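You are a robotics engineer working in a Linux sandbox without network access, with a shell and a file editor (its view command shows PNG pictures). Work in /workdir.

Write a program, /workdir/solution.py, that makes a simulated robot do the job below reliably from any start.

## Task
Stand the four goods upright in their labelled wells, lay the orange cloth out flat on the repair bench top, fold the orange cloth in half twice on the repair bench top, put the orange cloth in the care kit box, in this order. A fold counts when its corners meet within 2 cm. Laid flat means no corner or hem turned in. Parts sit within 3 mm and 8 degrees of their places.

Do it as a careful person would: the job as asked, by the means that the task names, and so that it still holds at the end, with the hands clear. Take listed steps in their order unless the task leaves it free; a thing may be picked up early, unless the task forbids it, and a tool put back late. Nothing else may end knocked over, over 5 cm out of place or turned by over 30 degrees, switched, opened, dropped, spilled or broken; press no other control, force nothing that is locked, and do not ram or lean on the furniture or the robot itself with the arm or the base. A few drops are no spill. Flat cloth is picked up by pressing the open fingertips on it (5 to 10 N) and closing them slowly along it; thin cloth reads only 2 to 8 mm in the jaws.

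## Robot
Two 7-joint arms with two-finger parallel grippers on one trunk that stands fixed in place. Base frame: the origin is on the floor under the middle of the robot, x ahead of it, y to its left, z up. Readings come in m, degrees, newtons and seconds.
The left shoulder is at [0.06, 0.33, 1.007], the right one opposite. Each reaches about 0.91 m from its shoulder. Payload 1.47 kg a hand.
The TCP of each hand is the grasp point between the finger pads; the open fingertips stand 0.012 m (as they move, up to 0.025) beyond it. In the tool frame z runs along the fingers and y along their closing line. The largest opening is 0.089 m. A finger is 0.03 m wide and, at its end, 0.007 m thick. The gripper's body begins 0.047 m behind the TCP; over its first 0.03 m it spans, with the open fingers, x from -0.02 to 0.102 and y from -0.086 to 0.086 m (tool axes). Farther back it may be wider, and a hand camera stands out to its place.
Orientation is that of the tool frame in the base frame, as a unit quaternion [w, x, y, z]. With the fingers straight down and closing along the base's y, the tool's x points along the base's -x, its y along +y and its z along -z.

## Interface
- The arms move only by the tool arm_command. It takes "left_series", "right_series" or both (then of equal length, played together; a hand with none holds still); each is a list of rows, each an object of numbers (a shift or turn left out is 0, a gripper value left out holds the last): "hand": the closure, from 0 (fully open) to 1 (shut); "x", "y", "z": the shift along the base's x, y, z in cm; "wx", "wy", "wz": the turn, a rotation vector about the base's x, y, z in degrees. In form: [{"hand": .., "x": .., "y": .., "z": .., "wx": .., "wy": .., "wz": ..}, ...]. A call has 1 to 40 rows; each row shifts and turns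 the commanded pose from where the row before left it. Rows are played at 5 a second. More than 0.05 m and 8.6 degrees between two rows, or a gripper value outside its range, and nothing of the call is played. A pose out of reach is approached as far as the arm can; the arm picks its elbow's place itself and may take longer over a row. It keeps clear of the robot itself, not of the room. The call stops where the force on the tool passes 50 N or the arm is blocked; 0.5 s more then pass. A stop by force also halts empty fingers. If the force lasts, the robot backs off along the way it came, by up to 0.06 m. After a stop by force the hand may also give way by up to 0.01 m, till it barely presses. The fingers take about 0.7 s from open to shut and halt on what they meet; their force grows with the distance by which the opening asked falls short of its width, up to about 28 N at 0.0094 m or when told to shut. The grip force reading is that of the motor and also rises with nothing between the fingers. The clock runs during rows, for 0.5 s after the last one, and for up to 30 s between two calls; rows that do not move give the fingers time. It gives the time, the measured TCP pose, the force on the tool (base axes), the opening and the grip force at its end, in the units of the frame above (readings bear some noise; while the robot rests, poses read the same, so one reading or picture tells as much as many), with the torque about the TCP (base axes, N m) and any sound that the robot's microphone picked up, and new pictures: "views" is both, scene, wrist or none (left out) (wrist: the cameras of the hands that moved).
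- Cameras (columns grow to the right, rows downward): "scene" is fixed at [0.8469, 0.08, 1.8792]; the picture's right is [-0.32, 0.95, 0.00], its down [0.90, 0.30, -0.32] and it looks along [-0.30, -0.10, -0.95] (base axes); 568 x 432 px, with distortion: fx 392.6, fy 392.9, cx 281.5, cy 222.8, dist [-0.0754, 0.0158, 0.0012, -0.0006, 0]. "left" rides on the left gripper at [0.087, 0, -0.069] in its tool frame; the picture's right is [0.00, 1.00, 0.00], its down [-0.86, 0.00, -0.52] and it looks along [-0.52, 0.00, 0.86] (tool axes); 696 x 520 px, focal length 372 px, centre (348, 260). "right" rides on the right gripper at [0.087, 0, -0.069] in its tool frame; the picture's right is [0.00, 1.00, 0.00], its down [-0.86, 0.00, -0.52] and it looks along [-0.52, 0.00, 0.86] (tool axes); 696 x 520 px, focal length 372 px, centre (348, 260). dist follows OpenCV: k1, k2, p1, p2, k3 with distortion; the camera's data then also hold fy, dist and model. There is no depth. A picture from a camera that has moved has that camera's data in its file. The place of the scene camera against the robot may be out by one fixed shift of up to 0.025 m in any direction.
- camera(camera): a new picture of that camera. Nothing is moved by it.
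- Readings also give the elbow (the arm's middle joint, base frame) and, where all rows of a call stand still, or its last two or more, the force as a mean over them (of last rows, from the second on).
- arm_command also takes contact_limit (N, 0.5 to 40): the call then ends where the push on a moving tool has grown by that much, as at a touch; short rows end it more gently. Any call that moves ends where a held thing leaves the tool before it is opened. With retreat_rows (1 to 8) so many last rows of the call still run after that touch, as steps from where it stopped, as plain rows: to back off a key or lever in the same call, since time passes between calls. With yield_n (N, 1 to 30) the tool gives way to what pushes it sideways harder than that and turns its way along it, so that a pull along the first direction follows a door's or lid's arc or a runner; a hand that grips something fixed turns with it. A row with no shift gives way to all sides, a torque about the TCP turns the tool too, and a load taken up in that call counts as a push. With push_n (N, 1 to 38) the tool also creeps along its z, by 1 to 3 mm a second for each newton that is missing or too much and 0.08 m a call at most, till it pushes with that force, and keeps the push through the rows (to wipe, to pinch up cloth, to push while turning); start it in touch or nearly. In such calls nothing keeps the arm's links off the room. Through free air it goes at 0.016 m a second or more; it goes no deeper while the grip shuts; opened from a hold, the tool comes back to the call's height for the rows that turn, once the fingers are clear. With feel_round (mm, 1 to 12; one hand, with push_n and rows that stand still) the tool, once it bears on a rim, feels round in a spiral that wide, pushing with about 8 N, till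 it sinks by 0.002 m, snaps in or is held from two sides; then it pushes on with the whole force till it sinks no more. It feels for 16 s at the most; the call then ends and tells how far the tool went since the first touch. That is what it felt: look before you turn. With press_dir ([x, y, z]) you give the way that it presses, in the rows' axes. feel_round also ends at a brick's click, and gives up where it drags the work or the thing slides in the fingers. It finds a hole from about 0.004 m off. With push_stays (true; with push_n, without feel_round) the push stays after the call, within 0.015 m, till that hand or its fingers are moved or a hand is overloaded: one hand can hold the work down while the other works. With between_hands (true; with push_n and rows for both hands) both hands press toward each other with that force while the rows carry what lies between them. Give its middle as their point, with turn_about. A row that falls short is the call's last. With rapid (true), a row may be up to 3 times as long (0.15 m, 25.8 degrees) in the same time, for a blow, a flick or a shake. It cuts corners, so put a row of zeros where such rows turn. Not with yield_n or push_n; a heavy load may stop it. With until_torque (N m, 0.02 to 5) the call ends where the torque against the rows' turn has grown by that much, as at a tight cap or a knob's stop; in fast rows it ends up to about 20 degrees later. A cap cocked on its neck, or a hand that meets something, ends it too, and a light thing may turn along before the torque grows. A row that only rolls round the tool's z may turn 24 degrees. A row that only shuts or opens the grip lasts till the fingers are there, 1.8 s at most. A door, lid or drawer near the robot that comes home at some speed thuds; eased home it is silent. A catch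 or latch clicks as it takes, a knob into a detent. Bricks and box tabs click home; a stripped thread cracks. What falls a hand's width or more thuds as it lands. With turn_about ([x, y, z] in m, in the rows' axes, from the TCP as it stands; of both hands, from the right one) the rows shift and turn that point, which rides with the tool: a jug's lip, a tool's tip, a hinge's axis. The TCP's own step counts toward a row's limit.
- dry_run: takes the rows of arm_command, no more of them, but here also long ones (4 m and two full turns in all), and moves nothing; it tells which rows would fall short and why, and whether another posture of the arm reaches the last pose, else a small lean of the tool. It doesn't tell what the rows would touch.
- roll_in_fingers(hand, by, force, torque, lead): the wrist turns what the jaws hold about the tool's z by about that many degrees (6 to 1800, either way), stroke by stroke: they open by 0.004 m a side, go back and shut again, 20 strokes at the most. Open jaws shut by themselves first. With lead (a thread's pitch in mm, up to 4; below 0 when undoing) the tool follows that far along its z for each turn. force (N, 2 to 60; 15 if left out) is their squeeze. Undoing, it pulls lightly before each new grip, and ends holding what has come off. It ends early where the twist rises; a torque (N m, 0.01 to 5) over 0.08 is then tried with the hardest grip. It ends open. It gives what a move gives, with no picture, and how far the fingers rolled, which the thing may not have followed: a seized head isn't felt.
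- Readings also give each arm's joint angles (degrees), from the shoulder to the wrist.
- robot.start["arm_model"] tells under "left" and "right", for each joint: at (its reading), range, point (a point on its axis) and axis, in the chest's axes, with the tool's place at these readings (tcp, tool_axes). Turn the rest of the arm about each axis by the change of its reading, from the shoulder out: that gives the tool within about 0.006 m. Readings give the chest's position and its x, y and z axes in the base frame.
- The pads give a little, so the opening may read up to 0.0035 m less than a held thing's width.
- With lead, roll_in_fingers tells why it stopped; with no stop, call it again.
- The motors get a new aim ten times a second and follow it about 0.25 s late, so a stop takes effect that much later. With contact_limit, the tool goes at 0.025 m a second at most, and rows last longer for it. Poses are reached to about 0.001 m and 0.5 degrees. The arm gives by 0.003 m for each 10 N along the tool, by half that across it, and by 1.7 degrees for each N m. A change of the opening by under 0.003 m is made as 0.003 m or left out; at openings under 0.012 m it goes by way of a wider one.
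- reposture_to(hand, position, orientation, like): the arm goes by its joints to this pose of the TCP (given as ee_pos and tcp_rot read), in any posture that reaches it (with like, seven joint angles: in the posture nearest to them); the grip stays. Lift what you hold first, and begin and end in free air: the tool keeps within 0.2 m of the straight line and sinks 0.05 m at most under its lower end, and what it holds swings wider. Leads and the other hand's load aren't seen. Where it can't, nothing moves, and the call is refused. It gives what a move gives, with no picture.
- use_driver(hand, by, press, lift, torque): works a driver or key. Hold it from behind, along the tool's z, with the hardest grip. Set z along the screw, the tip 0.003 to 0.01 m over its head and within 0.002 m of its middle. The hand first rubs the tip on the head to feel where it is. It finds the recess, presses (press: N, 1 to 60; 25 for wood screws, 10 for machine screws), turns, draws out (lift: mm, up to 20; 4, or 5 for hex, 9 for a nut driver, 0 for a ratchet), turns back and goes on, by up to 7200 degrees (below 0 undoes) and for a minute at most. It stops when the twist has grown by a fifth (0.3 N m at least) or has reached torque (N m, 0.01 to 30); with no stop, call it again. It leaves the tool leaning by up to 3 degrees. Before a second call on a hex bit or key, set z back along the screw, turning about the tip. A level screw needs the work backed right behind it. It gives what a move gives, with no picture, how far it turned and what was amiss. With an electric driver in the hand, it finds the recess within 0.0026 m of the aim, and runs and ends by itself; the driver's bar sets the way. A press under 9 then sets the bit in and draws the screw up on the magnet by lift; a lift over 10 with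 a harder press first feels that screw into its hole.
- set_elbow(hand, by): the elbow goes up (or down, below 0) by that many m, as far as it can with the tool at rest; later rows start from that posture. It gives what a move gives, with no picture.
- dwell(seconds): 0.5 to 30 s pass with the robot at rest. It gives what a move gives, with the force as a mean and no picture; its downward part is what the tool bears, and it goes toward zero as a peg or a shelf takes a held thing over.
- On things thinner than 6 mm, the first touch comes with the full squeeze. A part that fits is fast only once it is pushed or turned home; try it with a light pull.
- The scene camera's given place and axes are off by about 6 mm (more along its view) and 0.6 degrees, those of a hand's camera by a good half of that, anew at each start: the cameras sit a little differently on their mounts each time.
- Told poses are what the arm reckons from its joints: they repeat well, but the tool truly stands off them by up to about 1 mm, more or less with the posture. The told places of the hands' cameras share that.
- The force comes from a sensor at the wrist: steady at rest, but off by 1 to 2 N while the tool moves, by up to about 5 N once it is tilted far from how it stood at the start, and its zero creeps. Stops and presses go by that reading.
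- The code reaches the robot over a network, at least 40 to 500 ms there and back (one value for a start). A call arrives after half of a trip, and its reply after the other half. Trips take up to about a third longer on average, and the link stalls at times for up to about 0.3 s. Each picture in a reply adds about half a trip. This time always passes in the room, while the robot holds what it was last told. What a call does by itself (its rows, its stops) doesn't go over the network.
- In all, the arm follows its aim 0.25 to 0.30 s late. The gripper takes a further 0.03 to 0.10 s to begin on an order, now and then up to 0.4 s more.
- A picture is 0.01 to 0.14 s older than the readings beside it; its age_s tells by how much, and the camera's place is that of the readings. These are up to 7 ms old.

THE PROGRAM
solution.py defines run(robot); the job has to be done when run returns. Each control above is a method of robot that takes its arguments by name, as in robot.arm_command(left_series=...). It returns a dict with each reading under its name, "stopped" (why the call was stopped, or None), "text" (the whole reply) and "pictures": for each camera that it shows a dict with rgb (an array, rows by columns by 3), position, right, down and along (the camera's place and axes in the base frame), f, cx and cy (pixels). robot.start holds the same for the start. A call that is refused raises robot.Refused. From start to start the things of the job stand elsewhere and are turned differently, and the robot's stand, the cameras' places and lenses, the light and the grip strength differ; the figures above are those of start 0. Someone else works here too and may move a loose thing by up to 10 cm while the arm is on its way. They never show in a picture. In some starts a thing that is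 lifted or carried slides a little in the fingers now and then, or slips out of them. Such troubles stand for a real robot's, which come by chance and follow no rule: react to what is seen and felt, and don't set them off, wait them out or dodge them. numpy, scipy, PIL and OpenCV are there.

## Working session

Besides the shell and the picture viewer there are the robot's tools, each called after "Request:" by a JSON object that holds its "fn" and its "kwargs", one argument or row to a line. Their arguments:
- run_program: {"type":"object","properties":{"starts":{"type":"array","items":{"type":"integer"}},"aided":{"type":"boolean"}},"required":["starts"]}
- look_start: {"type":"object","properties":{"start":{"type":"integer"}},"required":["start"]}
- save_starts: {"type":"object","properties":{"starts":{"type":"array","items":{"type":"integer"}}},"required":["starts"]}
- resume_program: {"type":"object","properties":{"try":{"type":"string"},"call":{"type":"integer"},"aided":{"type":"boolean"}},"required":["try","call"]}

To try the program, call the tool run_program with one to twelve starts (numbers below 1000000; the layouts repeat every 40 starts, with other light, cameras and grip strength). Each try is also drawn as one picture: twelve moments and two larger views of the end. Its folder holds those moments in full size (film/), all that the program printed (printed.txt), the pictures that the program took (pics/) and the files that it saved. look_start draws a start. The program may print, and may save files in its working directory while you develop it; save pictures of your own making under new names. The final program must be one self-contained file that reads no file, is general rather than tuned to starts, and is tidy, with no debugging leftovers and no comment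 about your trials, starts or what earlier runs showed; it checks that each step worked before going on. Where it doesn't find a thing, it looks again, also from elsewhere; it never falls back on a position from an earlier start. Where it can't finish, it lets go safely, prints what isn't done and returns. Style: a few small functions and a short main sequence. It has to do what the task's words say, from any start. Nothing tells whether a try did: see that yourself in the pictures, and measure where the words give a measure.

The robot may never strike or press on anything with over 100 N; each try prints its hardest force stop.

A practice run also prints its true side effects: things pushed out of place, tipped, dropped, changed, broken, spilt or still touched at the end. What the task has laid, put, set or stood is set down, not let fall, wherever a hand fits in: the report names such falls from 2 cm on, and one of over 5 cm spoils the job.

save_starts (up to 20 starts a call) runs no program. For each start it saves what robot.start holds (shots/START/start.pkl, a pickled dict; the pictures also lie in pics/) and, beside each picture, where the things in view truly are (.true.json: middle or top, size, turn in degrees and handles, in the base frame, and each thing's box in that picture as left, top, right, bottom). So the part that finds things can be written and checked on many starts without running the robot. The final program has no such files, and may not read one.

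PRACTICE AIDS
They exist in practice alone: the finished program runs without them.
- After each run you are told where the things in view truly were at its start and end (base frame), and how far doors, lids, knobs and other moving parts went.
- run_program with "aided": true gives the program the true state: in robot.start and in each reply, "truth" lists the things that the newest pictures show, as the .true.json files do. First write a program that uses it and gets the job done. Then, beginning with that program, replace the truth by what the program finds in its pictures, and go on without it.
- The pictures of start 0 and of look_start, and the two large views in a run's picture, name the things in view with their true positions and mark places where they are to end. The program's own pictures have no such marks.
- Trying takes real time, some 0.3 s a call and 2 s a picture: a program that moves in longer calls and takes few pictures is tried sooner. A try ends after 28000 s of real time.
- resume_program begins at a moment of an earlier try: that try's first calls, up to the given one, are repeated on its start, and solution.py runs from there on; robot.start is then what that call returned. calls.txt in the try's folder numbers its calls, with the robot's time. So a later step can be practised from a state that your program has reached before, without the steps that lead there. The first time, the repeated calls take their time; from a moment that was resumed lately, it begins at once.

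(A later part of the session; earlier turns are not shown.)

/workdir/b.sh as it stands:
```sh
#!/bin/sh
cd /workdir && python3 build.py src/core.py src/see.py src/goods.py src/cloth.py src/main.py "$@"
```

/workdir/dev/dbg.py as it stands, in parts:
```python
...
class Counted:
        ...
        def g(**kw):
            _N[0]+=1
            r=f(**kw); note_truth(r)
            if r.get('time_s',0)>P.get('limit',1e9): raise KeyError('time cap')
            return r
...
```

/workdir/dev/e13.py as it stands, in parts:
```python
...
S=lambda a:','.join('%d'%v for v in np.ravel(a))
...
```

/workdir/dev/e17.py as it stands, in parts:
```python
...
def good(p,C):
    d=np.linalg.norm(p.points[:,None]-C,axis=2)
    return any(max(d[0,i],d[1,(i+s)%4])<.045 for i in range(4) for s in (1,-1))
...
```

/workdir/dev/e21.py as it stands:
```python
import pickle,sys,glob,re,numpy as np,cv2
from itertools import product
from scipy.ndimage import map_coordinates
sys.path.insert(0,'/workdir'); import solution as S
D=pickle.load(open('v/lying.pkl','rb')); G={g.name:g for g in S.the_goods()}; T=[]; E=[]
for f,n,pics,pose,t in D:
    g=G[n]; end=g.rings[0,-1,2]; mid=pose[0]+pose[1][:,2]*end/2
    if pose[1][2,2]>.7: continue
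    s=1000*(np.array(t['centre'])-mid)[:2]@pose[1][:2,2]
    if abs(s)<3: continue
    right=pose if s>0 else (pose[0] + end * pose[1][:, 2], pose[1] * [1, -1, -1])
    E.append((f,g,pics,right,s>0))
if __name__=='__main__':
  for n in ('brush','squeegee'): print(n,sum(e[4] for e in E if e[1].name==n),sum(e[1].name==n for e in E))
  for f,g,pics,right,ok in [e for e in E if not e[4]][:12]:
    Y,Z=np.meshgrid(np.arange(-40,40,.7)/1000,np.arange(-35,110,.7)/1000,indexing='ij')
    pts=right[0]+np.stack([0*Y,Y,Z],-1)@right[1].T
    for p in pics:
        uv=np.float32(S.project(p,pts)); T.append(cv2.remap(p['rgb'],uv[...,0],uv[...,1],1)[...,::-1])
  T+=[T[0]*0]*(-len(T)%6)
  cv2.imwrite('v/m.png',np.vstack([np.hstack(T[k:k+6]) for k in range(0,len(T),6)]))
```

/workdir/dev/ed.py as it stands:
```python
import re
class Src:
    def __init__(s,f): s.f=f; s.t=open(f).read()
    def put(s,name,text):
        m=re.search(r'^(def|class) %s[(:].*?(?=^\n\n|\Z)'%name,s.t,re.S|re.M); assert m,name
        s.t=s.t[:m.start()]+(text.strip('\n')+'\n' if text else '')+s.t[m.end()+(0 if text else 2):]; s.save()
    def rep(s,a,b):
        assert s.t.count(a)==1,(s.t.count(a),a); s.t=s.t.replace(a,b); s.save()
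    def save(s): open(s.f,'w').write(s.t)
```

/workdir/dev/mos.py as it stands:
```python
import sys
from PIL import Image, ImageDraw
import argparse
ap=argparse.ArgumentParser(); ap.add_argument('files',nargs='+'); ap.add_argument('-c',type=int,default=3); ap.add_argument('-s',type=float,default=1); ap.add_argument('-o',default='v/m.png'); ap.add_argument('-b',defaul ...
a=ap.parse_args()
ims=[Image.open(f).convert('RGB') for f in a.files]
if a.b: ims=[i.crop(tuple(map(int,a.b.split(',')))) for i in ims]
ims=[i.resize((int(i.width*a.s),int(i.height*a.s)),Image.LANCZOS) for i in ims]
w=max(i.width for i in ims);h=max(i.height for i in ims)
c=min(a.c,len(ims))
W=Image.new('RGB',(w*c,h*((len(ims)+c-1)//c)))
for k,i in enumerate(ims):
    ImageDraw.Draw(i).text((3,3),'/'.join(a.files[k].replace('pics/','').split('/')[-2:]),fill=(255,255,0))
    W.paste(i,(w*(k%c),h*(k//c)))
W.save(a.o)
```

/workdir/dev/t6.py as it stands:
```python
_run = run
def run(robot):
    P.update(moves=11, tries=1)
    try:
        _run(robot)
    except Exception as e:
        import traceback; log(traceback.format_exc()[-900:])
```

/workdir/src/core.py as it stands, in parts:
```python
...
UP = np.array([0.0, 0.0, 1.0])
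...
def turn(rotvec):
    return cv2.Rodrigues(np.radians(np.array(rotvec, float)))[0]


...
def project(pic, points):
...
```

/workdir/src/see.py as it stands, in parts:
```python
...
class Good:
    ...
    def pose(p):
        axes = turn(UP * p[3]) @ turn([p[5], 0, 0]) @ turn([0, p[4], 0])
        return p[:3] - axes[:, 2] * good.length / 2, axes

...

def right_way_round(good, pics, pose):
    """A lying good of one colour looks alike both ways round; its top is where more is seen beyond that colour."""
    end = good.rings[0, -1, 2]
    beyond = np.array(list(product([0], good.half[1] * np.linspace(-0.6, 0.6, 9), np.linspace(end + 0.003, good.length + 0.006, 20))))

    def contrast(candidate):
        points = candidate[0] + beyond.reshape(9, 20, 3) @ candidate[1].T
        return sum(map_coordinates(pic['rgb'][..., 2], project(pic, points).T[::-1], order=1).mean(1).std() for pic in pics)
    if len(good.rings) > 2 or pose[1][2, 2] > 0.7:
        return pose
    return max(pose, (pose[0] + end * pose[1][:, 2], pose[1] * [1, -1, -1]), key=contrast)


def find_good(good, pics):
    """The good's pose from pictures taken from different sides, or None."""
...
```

```bash
cd /workdir && python3 - <<'E'
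import sys; sys.path.insert(0,'dev')
from ed import Src
e=Src('src/see.py')
e.put('right_way_round','''def right_way_round(good, pics, pose):
    """A lying good of one colour looks alike several ways round; its top is told by the brush's ferrule or the squeegee's bluish bar."""
    end = good.rings[0, -1, 2]
    beyond = np.array(list(product([0], good.half[1] * np.linspace(-0.6, 0.6, 9), np.linspace(end + 0.003, good.length + 0.006, 20))))

    def evidence(candidate):
        points = candidate[0] + 0.002 * UP + beyond.reshape(9, 20, 3) @ candidate[1].T
        red, _, blue = np.float32([cv2.remap(p['rgb'], np.float32(project(p, points)), None, cv2.INTER_LINEAR) for p in pics]).T
        return blue.mean(1).std(0).sum() if good.round else ((blue - red) / (blue + red + 20))[:10].clip(0.02, 0.07).mean()
    if len(good.rings) > 2 or pose[1][2, 2] > 0.7:
        return pose
    turned = [pose[1] @ turn([angle, 0, 0]) for angle in range(0, 360, 180 if good.round else 90)]
    return max(((pose[0] + end / 2 * (pose[1] - axes)[:, 2], axes) for axes in turned), key=evidence)
''')
E
./b.sh dev/t6.py; cd dev; cat > e23.py <<'E'
from e21 import *
for n in ('brush','squeegee'): print(n,sum(S.right_way_round(g,pics,r)[1][:,2]@r[1][:,2]>.9 for f,g,pics,r,ok in E if g.name==n))
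E
cd ..; python3 dev/e23.py; awk '/MOVE pack/{p=1} p' runs/041_start86/log.txt | grep -E "scooped|flat |TROUBLE|cloth true|there| at " | sed 's/ t[0-9]* r[0-9]*//' | cut -c1-150 | head -9;  python3 dev/e13.py 1 041; python3 dev/e13.py 2 041; for s in 85 86 88 89 90 92 96; do echo $s $(grep -h "blunt" runs/041_start$s/log.txt | sed -E 's/.*blunt//; s/([0-9]\.[0-9])[0-9]*/\1/g; s/, /,/g' | tail -n +3) $(grep -h "edge [lr]" runs/041_start$s/log.txt | cut -d' ' -f5- | sort -u); done
```

```text
brush 39
squeegee 38
[c312] cloth true 510,109,1 507,106,1 511,107,2 511,102,3 open 0.2700 top 0.7730
[c320] cloth true 453,109,-5 450,106,-4 453,108,-2 454,103,-1 open 0.2600 top 0.7740
[c320] there [[0.4466, 0.1093], [0.451, -0.0383], [0.5989, -0.0366], [0.5945, 0.1114]]
[c323] scooped [-1.8, -1.1, -0.7]
[c324] flat 455,103,-3 453,102,-3 454,104,-2 450,95,-3 | tips 469,34,6 o 0.0113
[c326] at 480,152,5 483,146,1 498,132,1 637,342,22 | tips 617,317,28 o 0.0108
[c335] cloth true 482,149,3 484,143,1 498,128,2 637,336,11 open 0.2800 top 0.8100
[c349] cloth true 547,58,1 676,-65,1 579,-37,1 594,126,7 open 0.2900 top 0.8010
[c356] cloth true 545,-47,4 730,-142,1 596,-126,1 635,113,6 open 0.3200 top 0.7990
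85 454 L len 292 hang 21 z -8 | landed top-tip 0,-2,15 bot-tip 25 | top-tip 21 botmove 5 ERR -4,-10,11 z 12 1
85 454 R len 292 hang 23 z -5 | landed top-tip 2,-16,20 bot-tip 24 | top-tip 24 botmove -1 ERR 0,-3,1 z 7 6
86 268 L len 291 hang 23 z -10 | landed top-tip -1,10,24 bot-tip 22 | top-tip 26 botmove -3 ERR 3,1,2 z 6 4
86 268 R len 290 hang 19 z -8 | landed top-tip 3,-8,20 bot-tip 22 | top-tip 27 botmove -3 ERR 5,5,1 z 2 1
88 452 L len 293 hang 22 z -8 | landed top-tip 1,13,21 bot-tip 26 | top-tip 28 botmove 0 ERR 2,4,1 z 2 1
88 452 R len 285 hang 12 z -14 | landed top-tip 2,-13,23 bot-tip 26 | top-tip 24 botmove 3 ERR -2,2,9 z 12 3
89 365 L len 293 hang 21 z -6 | landed top-tip 0,8,0 bot-tip 33 | top-tip 23 botmove 9 ERR -10,-9,3 z 4 1
89 365 R len 287 hang 22 z -8 | landed top-tip 4,-10,23 bot-tip 23 | top-tip 29 botmove 4 ERR 1,0,1 z 8 7
90 300 L len 288 hang 18 z -11 | landed top-tip 0,10,19 bot-tip 23 | top-tip 44 botmove 18 ERR 3,-4,11 z 12 1
90 300 R len 291 hang 22 z -10 | landed top-tip 3,-13,20 bot-tip 24 | top-tip 24 botmove -2 ERR 2,-5,2 z 6 4
92 268 L len 294 hang 23 z -11 | landed top-tip 0,16,3 bot-tip 24 | top-tip 14 botmove -1 ERR -10,-2,16 z 17 1
92 268 R len 294 hang 23 z -7 | landed top-tip 1,-15,16 bot-tip 25 | top-tip 22 botmove 3 ERR -2,1,0 z 7 7
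96 322 L len 288 hang 19 z -4 | landed top-tip 0,14,17 bot-tip 18 | top-tip 27 botmove 1 ERR 4,-5,0 z 3 3
96 322 R len 289 hang 21 z -10 | landed top-tip 3,-14,18 bot-tip 25 | top-tip 25 botmove 1 ERR -2,-6,1 z 9 8
86 297 L len 285 hang 23 z 0 | landed top-tip 1,20,15 bot-tip 28 | top-tip 30 botmove -1 ERR 2,-3,1 z 2 1
86 297 R len 288 hang 21 z -1 | landed top-tip 0,17,12 bot-tip 31 | top-tip 25 botmove -3 ERR -6,-2,2 z 3 1
88 485 L len 291 hang 23 z -4 | landed top-tip 3,20,18 bot-tip 30 | top-tip 43 botmove 7 ERR 9,1,1 z 3 2
88 485 R len 284 hang 18 z -6 | landed top-tip 2,18,15 bot-tip 26 | top-tip 41 botmove 7 ERR 9,-2,3 z 6 3
89 394 L len 287 hang 23 z -5 | landed top-tip 2,22,15 bot-tip 32 | top-tip 27 botmove 6 ERR -6,4,5 z 9 4
89 394 R len 282 hang 17 z 2 | landed top-tip 3,7,22 bot-tip 34 | top-tip 37 botmove 6 ERR 3,-6,9 z 14 5
90 329 L len 293 hang 28 z 3 | landed top-tip 2,11,22 bot-tip 27 | top-tip 39 botmove 2 ERR 12,-11,-2 z 1 3
90 329 R len 284 hang 24 z -12 | landed top-tip 1,10,21 bot-tip 23 | top-tip 34 botmove 3 ERR 11,-8,7 z 9 2
92 299 L len 287 hang 21 z -10 | landed top-tip 2,17,18 bot-tip 23 | top-tip 50 botmove 3 ERR 22,-8,8 z 10 2
92 299 R len 291 hang 27 z 14 | landed top-tip 3,11,25 bot-tip 22 | top-tip 51 botmove 4 ERR 24,-4,-2 z 1 3
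96 351 L len 285 hang 23 z -2 | landed top-tip 1,20,15 bot-tip 20 | top-tip 28 botmove 0 ERR 7,-1,2 z 3 1
96 351 R len 293 hang 26 z -4 | landed top-tip 0,17,17 bot-tip 24 | top-tip 27 botmove -1 ERR 2,1,2 z 4 2
85 1 [-0.7,2.4] [0.1,0.6,0.1,0.5] 2 [0.1,0.5] [0.1,0.2,0.3,0.4] 3 [0.3,0.4] [0.4,0.7,0.1,0.0] 0 [0.1,0.0] [0.4,1.5,0.9,1.1] 0 [0.9,1.1] [0.3,0.4,1.4,1.3] 1 [1.4,1.3] [1.4,1.0,1.2,0.1] 2 [1.2,0.1] [0.9,0.4,0.5,0.0] left -0.0010
86 1 [1.1,-0.4] [0.5,0.2,-0.0,0.2] 2 [-0.0,0.2] [0.4,0.2,0.3,0.1] 0 [1.0,0.8] [-0.4,0.5,2.2,1.2] 0 [2.2,1.2] [0.3,2.0,1.2,1.3] 0 [1.2,1.3] [0.4,1.1,0.6,0.4] 0 [0.6,0.4] [0.4,1.1,0.5,1.0] 1 [0.5,1.0] [2.1,1.1,0.5,0.4] 2 [0.5,0.4] [0.5,1.4,0.9,2.1] 3 [0.9,2.1] [2.0,0.5,0.8,0.2] 4 [0.8,0.2] [0.5,0.5,0.7,1.7] 5 [0.7,1.7] [1.6,0.4,0.6,0.3] left 0.0010 right 0.0020
88 0 [1.7,0.9] [0.3,1.9,1.1,1.9] 1 [1.1,1.9] [0.7,1.0,0.0,0.1] 2 [0.0,0.1] [0.3,0.7,-0.9,0.7] right 0.0000
89 0 [1.0,3.3] [0.7,2.2,1.3,1.1] 0 [1.3,1.1] [1.1,1.6,1.4,0.7] 0 [1.4,0.7] [1.3,0.7,1.8,1.5] 0 [1.8,1.5] [1.5,0.4,0.7,1.5] 0 [0.7,1.5] [1.0,0.2,0.8,2.8] 0 [0.8,2.8] [2.4,1.2,0.1,0.8] 0 [0.1,0.8] [0.8,0.2,1.4,0.3] 0 [1.4,0.3] [1.1,0.2,1.7,0.5] 1 [1.7,0.5] [1.1,1.2,-1.4,0.3] 2 [-1.4,0.3] [0.4,1.4,-0.0,0.0] 2 [-0.0,0.0] [0.1,1.4,-0.0,0.1] 3 [-0.0,0.1] [0.1,0.3,0.5,0.4] left 0.0030 right 0.0010
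90 1 [2.0,0.9] [0.8,1.4,0.1,0.5] 2 [0.1,0.5] [0.6,0.2,0.6,0.6] left -0.0010 right -0.0030
92 0 [0.3,0.3] [1.8,0.9,0.6,0.1] 1 [0.6,0.1] [0.9,1.2,0.6,0.1] 2 [0.6,0.1] [0.1,0.3,0.0,0.1] left 0.0000
96 1 [2.4,1.4] [0.8,1.9,0.1,0.4] 2 [0.1,0.4] [0.5,0.3,0.5,0.8] left -0.0010 right 0.0000
```

```bash
cd /workdir && for r in 035 039; do python3 dev/e13.py 2 $r | awk '{printf "%s%s tt%s bm%s %s; ", $1,$3,$18,$20,$22}'; echo; done; ls dev/cloth_*; grep -n "def lay_edge" -A9 dev/cloth_v4.py 2>/dev/null | tail -6; for d in runs/039_* runs/040_* runs/041_*; do awk '/MOVE pack/{p=1} p' $d/log.txt | grep -m1 "\] flat " | awk -v d=${d: -2} '{printf "%s:%s ", d,$NF}'; done; echo; for d in runs/039_* runs/040_* runs/041_*; do grep -m1 "shape 2" $d/log.txt | cut -d' ' -f7-11 | sed "s/\.0//g; s/^/${d: -2}:/" | tr '\n' ' '; done
```

```text
10L tt30 bm0 17,-3,4; 10R tt39 bm0 24,-5,0; 11L tt26 bm0 14,3,-3; 11R tt25 bm1 15,6,4; 8L tt27 bm-3 16,1,-1; 8R tt24 bm-2 17,0,1; 9L tt24 bm4 2,16,0; 9R tt35 bm7 15,17,0; 
24L tt31 bm0 8,-6,2; 24R tt28 bm0 -11,4,2; 26L tt30 bm7 2,2,1; 26R tt38 bm14 13,-1,3; 27L tt37 bm2 9,-7,6; 27R tt37 bm7 7,1,-2; 28L tt20 bm2 -8,7,-2; 28R tt26 bm1 -4,4,7; 32L tt25 bm-1 1,1,2; 32R tt29 bm5 4,6,2; 33L tt34 bm-1 11,-2,0; 33R tt28 bm-2 3,-1,5; 35L tt28 bm0 4,-2,8; 35R tt31 bm0 6,-1,9; 36L tt30 bm-1 7,-5,6; 36R tt28 bm1 11,-5,-5; 37L tt35 bm5 4,6,1; 37R tt25 bm2 -7,7,5; 38L tt29 bm2 -1,2,3; 38R tt23 bm-1 -8,0,5; 39L tt25 bm-1 1,0,9; 39R tt27 bm2 0,-2,1; 
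dev/cloth_v2.py
dev/cloth_v3.py
dev/cloth_v4.py
dev/cloth_v5.py
dev/cloth_v6.py
dev/cloth_v7.py
283-    rig.grip(HANDS, 0.014)
284-    rig.move({h: [edgewise(rig, h, above(end + (0.025, 0), z), -10, inward) for z in (0.02, 0.1)] for h, end in zip(HANDS, ends)},
285-             step=0.015, opening=0.04)
286-    return held
287-
288-
24:0.0036 26:0.0032 27:0.0032 28:0.0032 32:0.0044 33:0.0036 35:0.0036 36:0.0036 37:0.0036 38:0.0033 39:0.0036 73:0.0031 74:0.0039 83:0.0031 84:0.0031 86:0.0113 88:0.0035 89:0.0032 90:0.0032 92:0.0033 96:0.0032 
24:[5, 9] [-2, -3, 4] 26:[4, 5] [-0, -7, 6] 27:[4, 9] [-2, 13, 5] 28:[3, 11] [-11, 3, 6] 32:[6, 6] [5, 5, 3] 33:[5, 5] [2, -2, 3] 35:[5, 6] [4, 1, 2] 36:[4, 7] [-1, 2, 1] 37:[7, 7] [-6, 5, 1] 38:[2, 6] [-1, 1, 0] 39:[6, 7] [2, 3, 4] 73:[3, 7] [4, 0, 3] 74:[6, 13] [-19, -4, 5] 79:[6, 8] [-4, -0, 2] 81:[7, 9] [-9, 12, 3] 83:[4, 5] [3, 6, 6] 84:[4, 4] [-0, 4, 4] 86:[1, 6] [2, 0, 2] 88:[3, 5] [4, -2, 3] 89:[7, 8] [-7, 1, 3] 90:[6, 7] [-2, 0, 6] 92:[7, 7] [-3, -3, 4] 96:[5, 5] [3, 3, 2] 
```

```bash
cd /workdir && python3 dev/mos.py $(ls runs/041_start92/o_*.png | tail -7 | head -5) $(ls runs/041_start90/o_*.png | tail -7 | head -5) $(ls runs/039_start28/o_*.png | tail -5) -c 5 -s 0.7; grep -E "landed|cloth true" runs/041_start92/log.txt | tail -6 | head -3 | cut -c1-140;  awk '/MOVE pack/{p=1} p' runs/039_start28/log.txt | grep -E "flat |cloth true| at " | cut -c1-120
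```

```text
[c293 t701 r1460] cloth true 741,75,6 739,73,7 448,63,14 454,73,-10 open 0.4900 top 0.7740
[c299 t720 r1549] landed 739,76,6 738,73,6 719,65,43 718,71,36 | tips 716,54,18 723,-52,18 o 0.0024 0.0020
[c304 t733 r1578] cloth true 744,77,2 743,74,3 767,70,1 766,69,10 open 0.2700 top 0.7750
[c276 t709 r1826] cloth true 508,207,1 516,214,4 528,214,4 522,210,11 open 0.2500 top 0.7810
[c282 t720 r1851] cloth true 460,201,-1 467,209,3 479,209,4 471,204,11 open 0.2700 top 0.7800
[c286 t733 r1872] flat 455,198,15 463,206,9 474,208,4 468,201,14 | tips 472,135,11 o 0.0032
[c288 t742 r1921] at 661,445,42 671,442,26 617,259,1 667,432,46 | tips 607,424,30 o 0.0023
[c295 t755 r1942] cloth true 665,458,5 677,447,7 617,259,1 662,449,12 open 0.2700 top 0.8100
```

View /workdir/v/m.png

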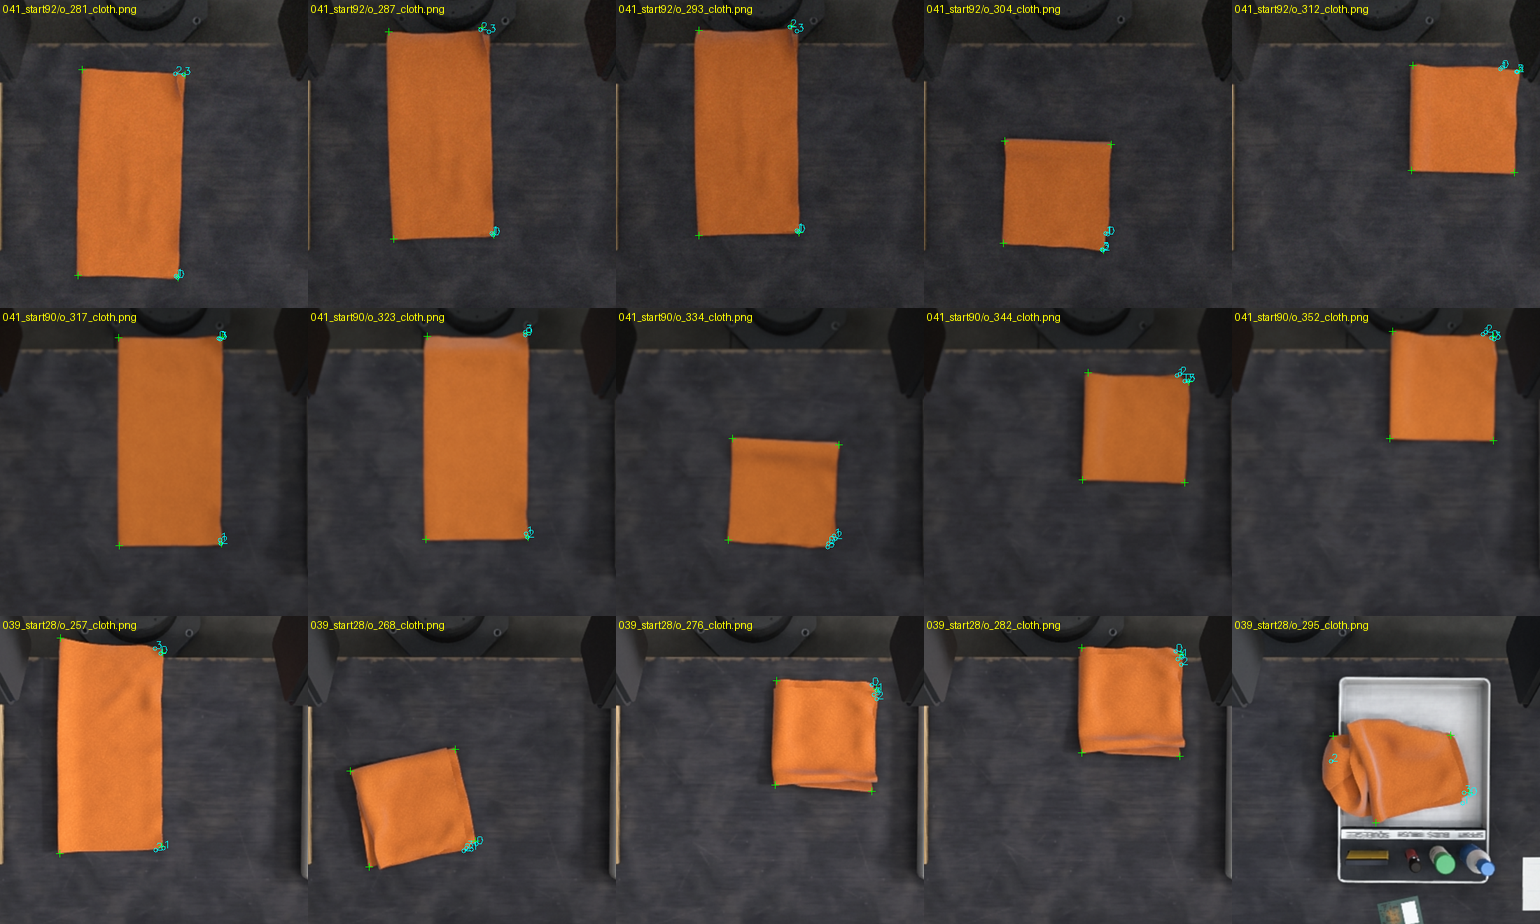

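```bash
cd /workdir && cat b.sh && wc -l src/*.py dev/dbg.py && cat src/core.py
```

```text
#!/bin/sh
cd /workdir && python3 build.py src/core.py src/see.py src/goods.py src/cloth.py src/main.py "$@"
  585 src/cloth.py
  300 src/core.py
  302 src/goods.py
   43 src/main.py
  179 src/see.py
   93 dev/dbg.py
 1502 total
from contextlib import suppress
from itertools import product

import cv2
import numpy as np
from scipy.ndimage import map_coordinates
from scipy.optimize import least_squares
from scipy.spatial.transform import Rotation as Rot

HANDS = ('left', 'right')
OTHER = {'left': 'right', 'right': 'left'}
SIGN = {'left': 1, 'right': -1}
UP = np.array([0.0, 0.0, 1.0])
FINGERS_DOWN = np.diag([1.0, -1.0, -1.0])
OPEN = 0.089        # largest opening of the jaws
TIP = 0.025         # from the TCP to the ends of the nearly shut fingers
BENCH_Z = 0.76
FRONT, BACK = 0.475, 0.87   # the edges of the bench top


class Trouble(Exception):
    """A step did not go as planned."""


# ---------------------------------------------------------------- geometry

def unit(v):
    return np.asarray(v, float) / max(np.linalg.norm(v), 1e-9)


def wrap(degrees, period=360):
    return (degrees + period / 2) % period - period / 2


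def bearing(v):
    return float(np.degrees(np.arctan2(v[1], v[0])))


def heading(degrees):
    return np.array([np.cos(np.radians(degrees)), np.sin(np.radians(degrees))])


def above(xy, height):
    return np.array([xy[0], xy[1], BENCH_Z + height])


def turn(rotvec):
    return cv2.Rodrigues(np.radians(np.array(rotvec, float)))[0]


def fingertip(opening):
    """How far the fingertips stand beyond the TCP."""
    return np.sqrt(0.055 ** 2 - (opening / 2 - 0.009) ** 2) - 0.03


def climb(score, start, steps, halvings):
    """Coordinate search for the highest score; returns it with its parameters."""
    best, place = score(start), np.array(start, float)
    for size in 0.5 ** np.arange(halvings + 1):
        before = -np.inf
        while best > before:
            before = best
            for step in size * np.r_[steps, -steps]:
                while (value := score(place + step)) > best:
                    best, place = value, place + step
    return best, place


def attitude(yaw, lean=(0.0, 0.0)):
    """Tool axes: camera on the side `yaw`, fingers swung from straight down toward the level vector `lean`."""
    return turn([lean[1], -lean[0], 0]) @ turn(UP * yaw) @ FINGERS_DOWN


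def yaw_and_lean(axes):
    lean = unit(axes[:2, 2]) * np.degrees(np.arccos(np.clip(-axes[2, 2], -1, 1)))
    return bearing(turn([-lean[1], lean[0], 0]) @ axes[:, 0]), lean


# ---------------------------------------------------------------- pictures

def project(pic, points):
    d = np.asarray(points, float) - pic['position']
    depth = np.maximum(d @ pic['along'], 1e-3)
    x, y = d @ pic['right'] / depth, d @ pic['down'] / depth
    if 'dist' in pic:
        k1, k2, p1, p2, k3 = pic['dist']
        r = x * x + y * y
        s = 1 + r * (k1 + r * (k2 + r * k3))
        x, y = x * s + 2 * p1 * x * y + p2 * (r + 2 * x * x), y * s + p1 * (r + 2 * y * y) + 2 * p2 * x * y
    return np.stack([pic['cx'] + pic['f'] * x, pic['cy'] + pic.get('fy', pic['f']) * y], -1)


def remounted(pic, error):
    """The picture with its camera shifted along its own axes and rolled about its view."""
    axes = np.array([pic['right'], pic['down'], pic['along']]).T
    right, down, _ = (axes @ turn(UP * error[3])).T
    return dict(pic, position=pic['position'] + axes @ error[:3], right=right, down=down)


class Plan:
    """A picture redrawn as a map of a level plane; rows run along x, columns along y."""

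    def __init__(self, pic, low, high, height=0.0, step=0.001):
        self.low, self.step = np.array(low, float), step
        x, y = np.meshgrid(np.arange(low[0], high[0], step), np.arange(low[1], high[1], step), indexing='ij')
        self.uv = project(pic, np.stack([x, y, np.full_like(x, BENCH_Z + height)], -1)).astype(np.float32)
        self.rgb = self.redraw(pic['rgb'])

    def redraw(self, image):
        return cv2.remap(image, self.uv[..., 0], self.uv[..., 1], cv2.INTER_LINEAR)

    def place(self, pixels):
        return self.low + np.asarray(pixels, float)[..., ::-1] * self.step


def balanced(pic):
    """The picture without its colour cast, judged by the dark grey of the bench top."""
    seen = Plan(pic, (0.5, -0.6), (0.85, 0.7), step=0.005).rgb.reshape(-1, 3).astype(float)
    seen = seen[seen.min(1) > 15]
    if len(seen) < 500:
        return pic['rgb']
    grey = seen[seen.max(1) <= np.percentile(seen.max(1), 30)]
    gain = np.clip([1.015, 1, 1.09] / np.median(grey / grey[:, 1:2], 0), 0.88, 1.12)
    return np.clip(pic['rgb'] * np.where(pic['rgb'] < 250, gain, 1), 0, 255).astype(np.uint8)


def colour_mask(rgb, name):
    """Where the picture has that colour. Glare shifts warm hues to yellow, but keeps their ratio of blue to green."""
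    rgb = cv2.GaussianBlur(rgb.astype(np.float32) / 255, (0, 0), 0.7)
    hue, saturation, value = cv2.split(cv2.cvtColor(rgb, cv2.COLOR_RGB2HSV))
    pale, glare = rgb[..., 2] / (rgb[..., 1] + 1e-6), value > 0.95
    amid_orange = cv2.blur(np.float32((abs(hue - 22) < 14) & (saturation > 0.47)), (61, 61)) > 0.05
    low, high, test = {
        'orange': (8, 31 + 31 * glare, np.where(glare, pale < 0.66, (saturation > 0.47) & (value > 0.2))),
        'yellow': (43, 66, pale < np.where(amid_orange, 0.4, 0.58)),
        'wood': (30, 62, (pale > 0.62) & (saturation > 0.13) & (value > 0.35)),
        'red': (-14, 14, saturation > 0.4),
        'green': (100, 170, saturation > 0.3),
        'blue': (178, 226, (saturation > 0.42) & (value > 0.22))}[name]
    return (((hue - low) % 360 < high - low) & (value > 0.14) & test).astype(np.uint8)


def disc(size):
    return cv2.getStructuringElement(cv2.MORPH_ELLIPSE, (size, size))


def outlines(mask):
    found = cv2.findContours(mask, cv2.RETR_EXTERNAL, cv2.CHAIN_APPROX_NONE)[0]
    return [c[:, 0] for c in sorted(found, key=cv2.contourArea, reverse=True)]


def area(polygon):
    return cv2.contourArea(np.asarray(polygon, np.float32))


# ---------------------------------------------------------------- arms

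class Rig:
    """The robot with its newest readings, moved by absolute poses."""

    def __init__(self, robot):
        self.robot, self.last = robot, robot.start
        chest = np.array(robot.start['chest position'])
        self.shoulder = {h: chest + robot.start['arm_model'][h]['point'][0] for h in HANDS}
        self.rest = {h: (self.shoulder[h] + [0.35, 0.13 * SIGN[h], 0.05], attitude(0, (5, 0))) for h in HANDS}
        self.mount = {h: np.zeros(4) for h in HANDS}
        self.closure = dict.fromkeys(HANDS, 0)

    def pose(self, hand):
        w, x, y, z = self.last[hand + '_tcp_rot']
        return np.array(self.last[hand + '_ee_pos']), Rot.from_quat([x, y, z, w]).as_matrix()

    def tip(self, hand):
        position, axes = self.pose(hand)
        return position + TIP * axes[:, 2]

    def yaw(self, hand):
        return self.unwound(hand, *self.pose(hand))[3]

    def twist(self, hand):
        return np.abs(self.last[hand + '_joint angles'][:5:2]).max()

    def opening(self, hand):
        return self.last[hand + '_opening']

    def holds(self, hand):
        return self.closure[hand] == 1 and self.opening(hand) > 0.0005

    def force(self, hand):
        return np.array(self.last[hand + '_ft_force'])

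    def azimuth(self, hand, point):
        return bearing(np.asarray(point)[:2] - self.shoulder[hand][:2])

    def stretch(self, hand, position, axes):
        """How far the arm is extended in this pose; 1 is straight."""
        wrist = position - 0.247 * axes[:, 2] - self.shoulder[hand]
        along = wrist @ axes[:, 2]
        return np.hypot(along, np.linalg.norm(wrist - along * axes[:, 2]) - 0.076) / 0.649

    def reaching(self, hand, tip, yaw, lean=(0.0, 0.0), limit=0.97):
        """The pose with the fingertips at `tip`, leaning outward no more than the arm's reach demands."""
        outward = heading(self.azimuth(hand, tip))
        for extra in range(62):
            axes = attitude(yaw, np.asarray(lean) + extra * outward)
            position = tip - TIP * axes[:, 2]
            if self.stretch(hand, position, axes) < limit:
                break
        return position, axes

    def unwound(self, hand, position, axes):
        """A pose as x, y, z, yaw, lean; between two of these the last joint never crosses its stop."""
        yaw, lean = yaw_and_lean(axes)
        ahead = self.azimuth(hand, position - 0.247 * axes[:, 2])
        return np.r_[position, ahead + wrap(yaw - ahead), lean]

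    def command(self, series, **options):
        self.last = self.robot.arm_command(**{h + '_series': rows for h, rows in series.items()}, **options)
        self.closure.update({h: row['hand'] for h, rows in series.items() for row in rows if 'hand' in row})
        trace(self, series, options)  #D
        return self.last['stopped']

    def rows(self, paths, step):
        """Rows that take each hand through its poses, all hands in step, easing in and out."""
        knots = {h: np.array([self.unwound(h, *p) for p in [self.pose(h), *poses]]) for h, poses in paths.items()}
        legs = np.array([np.diff(k, axis=0) for k in knots.values()])
        cost = np.maximum(np.linalg.norm(legs[..., :3], axis=2) / step,
                          np.linalg.norm(legs[..., 3:], axis=2) / 7.0).max(0) + 1e-6
        marks = np.r_[0, np.cumsum(cost)]
        pace = np.r_[0.3, 0.7, np.ones(int(np.ceil(marks[-1] - 2))), 0.7, 0.3] if marks[-1] > 1 else np.ones(2)
        times = np.r_[0, np.cumsum(pace)] / pace.sum() * marks[-1]
        series = {}
        for hand, k in knots.items():
            way = np.stack([np.interp(times, marks, column) for column in k.T], 1)
            axes = Rot.from_matrix([attitude(w[3], w[4:]) for w in way])
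            steps = np.c_[100 * np.diff(way[:, :3], axis=0), (axes[1:] * axes[:-1].inv()).as_rotvec(degrees=True)]
            series[hand] = steps
        parts = np.ceil(np.max([np.linalg.norm(s[:, 3:], axis=1) for s in series.values()], 0) / 8.5 + 1e-9).astype(int)
        return {h: [dict(zip(('x', 'y', 'z', 'wx', 'wy', 'wz'), map(float, row)))
                    for row in np.repeat(s / parts[:, None], parts, 0)] for h, s in series.items()}

    def move(self, paths, step=0.045, opening=None, slack=0.012, **options):
        """Takes each hand in `paths` through its list of poses; tells whether a touch that was asked for ended it."""
        series = self.rows(paths, step)
        if opening is not None:
            for rows in series.values():
                rows[0]['hand'] = closure(opening)
        for first in range(0, max(map(len, series.values())), 40):
            stopped = self.command({h: rows[first:first + 40] for h, rows in series.items()}, **options)
            if stopped and 'as was asked' in stopped:
                return True
            if stopped:
                raise Trouble(stopped)
        if any(np.linalg.norm(self.pose(h)[0] - poses[-1][0]) > slack for h, poses in paths.items()):
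            raise Trouble('a pose is out of reach')
        return False

    def view(self, hand, xy, height, yaw, lean=0, opening=OPEN):
        """A picture with the fingertips at a height over a place, leaning toward the camera's side."""
        self.park(OTHER[hand])
        self.move({hand: [self.reaching(hand, above(xy, height), yaw, lean * heading(yaw))]}, opening=opening, slack=0.1)
        return self.picture(hand)

    def raised(self, hand, pose, height):
        """The pose with its fingertips at least that high."""
        tip = pose[0] + TIP * pose[1][:, 2]
        return self.reaching(hand, above(tip, max(height, tip[2] - BENCH_Z)), *yaw_and_lean(pose[1]))

    def shift(self, hand, by, **options):
        position, axes = self.pose(hand)
        return self.move({hand: [(position + by, axes)]}, **options)

    def park(self, *hands):
        away = [h for h in hands if np.linalg.norm(self.pose(h)[0] - self.rest[h][0]) > 0.01]
        if away:
            self.move({h: [self.raised(h, self.pose(h), 0.14), self.rest[h]] for h in away}, slack=np.inf)
        for hand in away:
            if self.twist(hand) > 45:
                self.untwist(hand)

    def untwist(self, hand):
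        """Goes to the rest pose with the camera on the far side and the joints in the middle of their range."""
        position, axes = self.rest[hand]
        x, y, z, w = Rot.from_matrix(axes).as_quat()
        with suppress(self.robot.Refused):
            self.last = self.robot.reposture_to(hand=hand, position=position.tolist(), orientation=[w, x, y, z],
                                                like=[0, -17, 0, 125, 0, 55, 0])
        log('untwist', hand, self.last[hand + '_joint angles'])  #D

    def grip(self, hands, opening, rows=3):
        self.command({h: [{'hand': closure(opening)}] + [{}] * (rows - 1) for h in hands})

    def picture(self, hand):
        pic = dict(self.robot.camera(camera=hand)['pictures'][hand])
        return remounted(dict(pic, rgb=balanced(pic)), self.mount[hand])


def closure(opening):
    return float(np.clip(1 - opening / OPEN, 0, 1))
```

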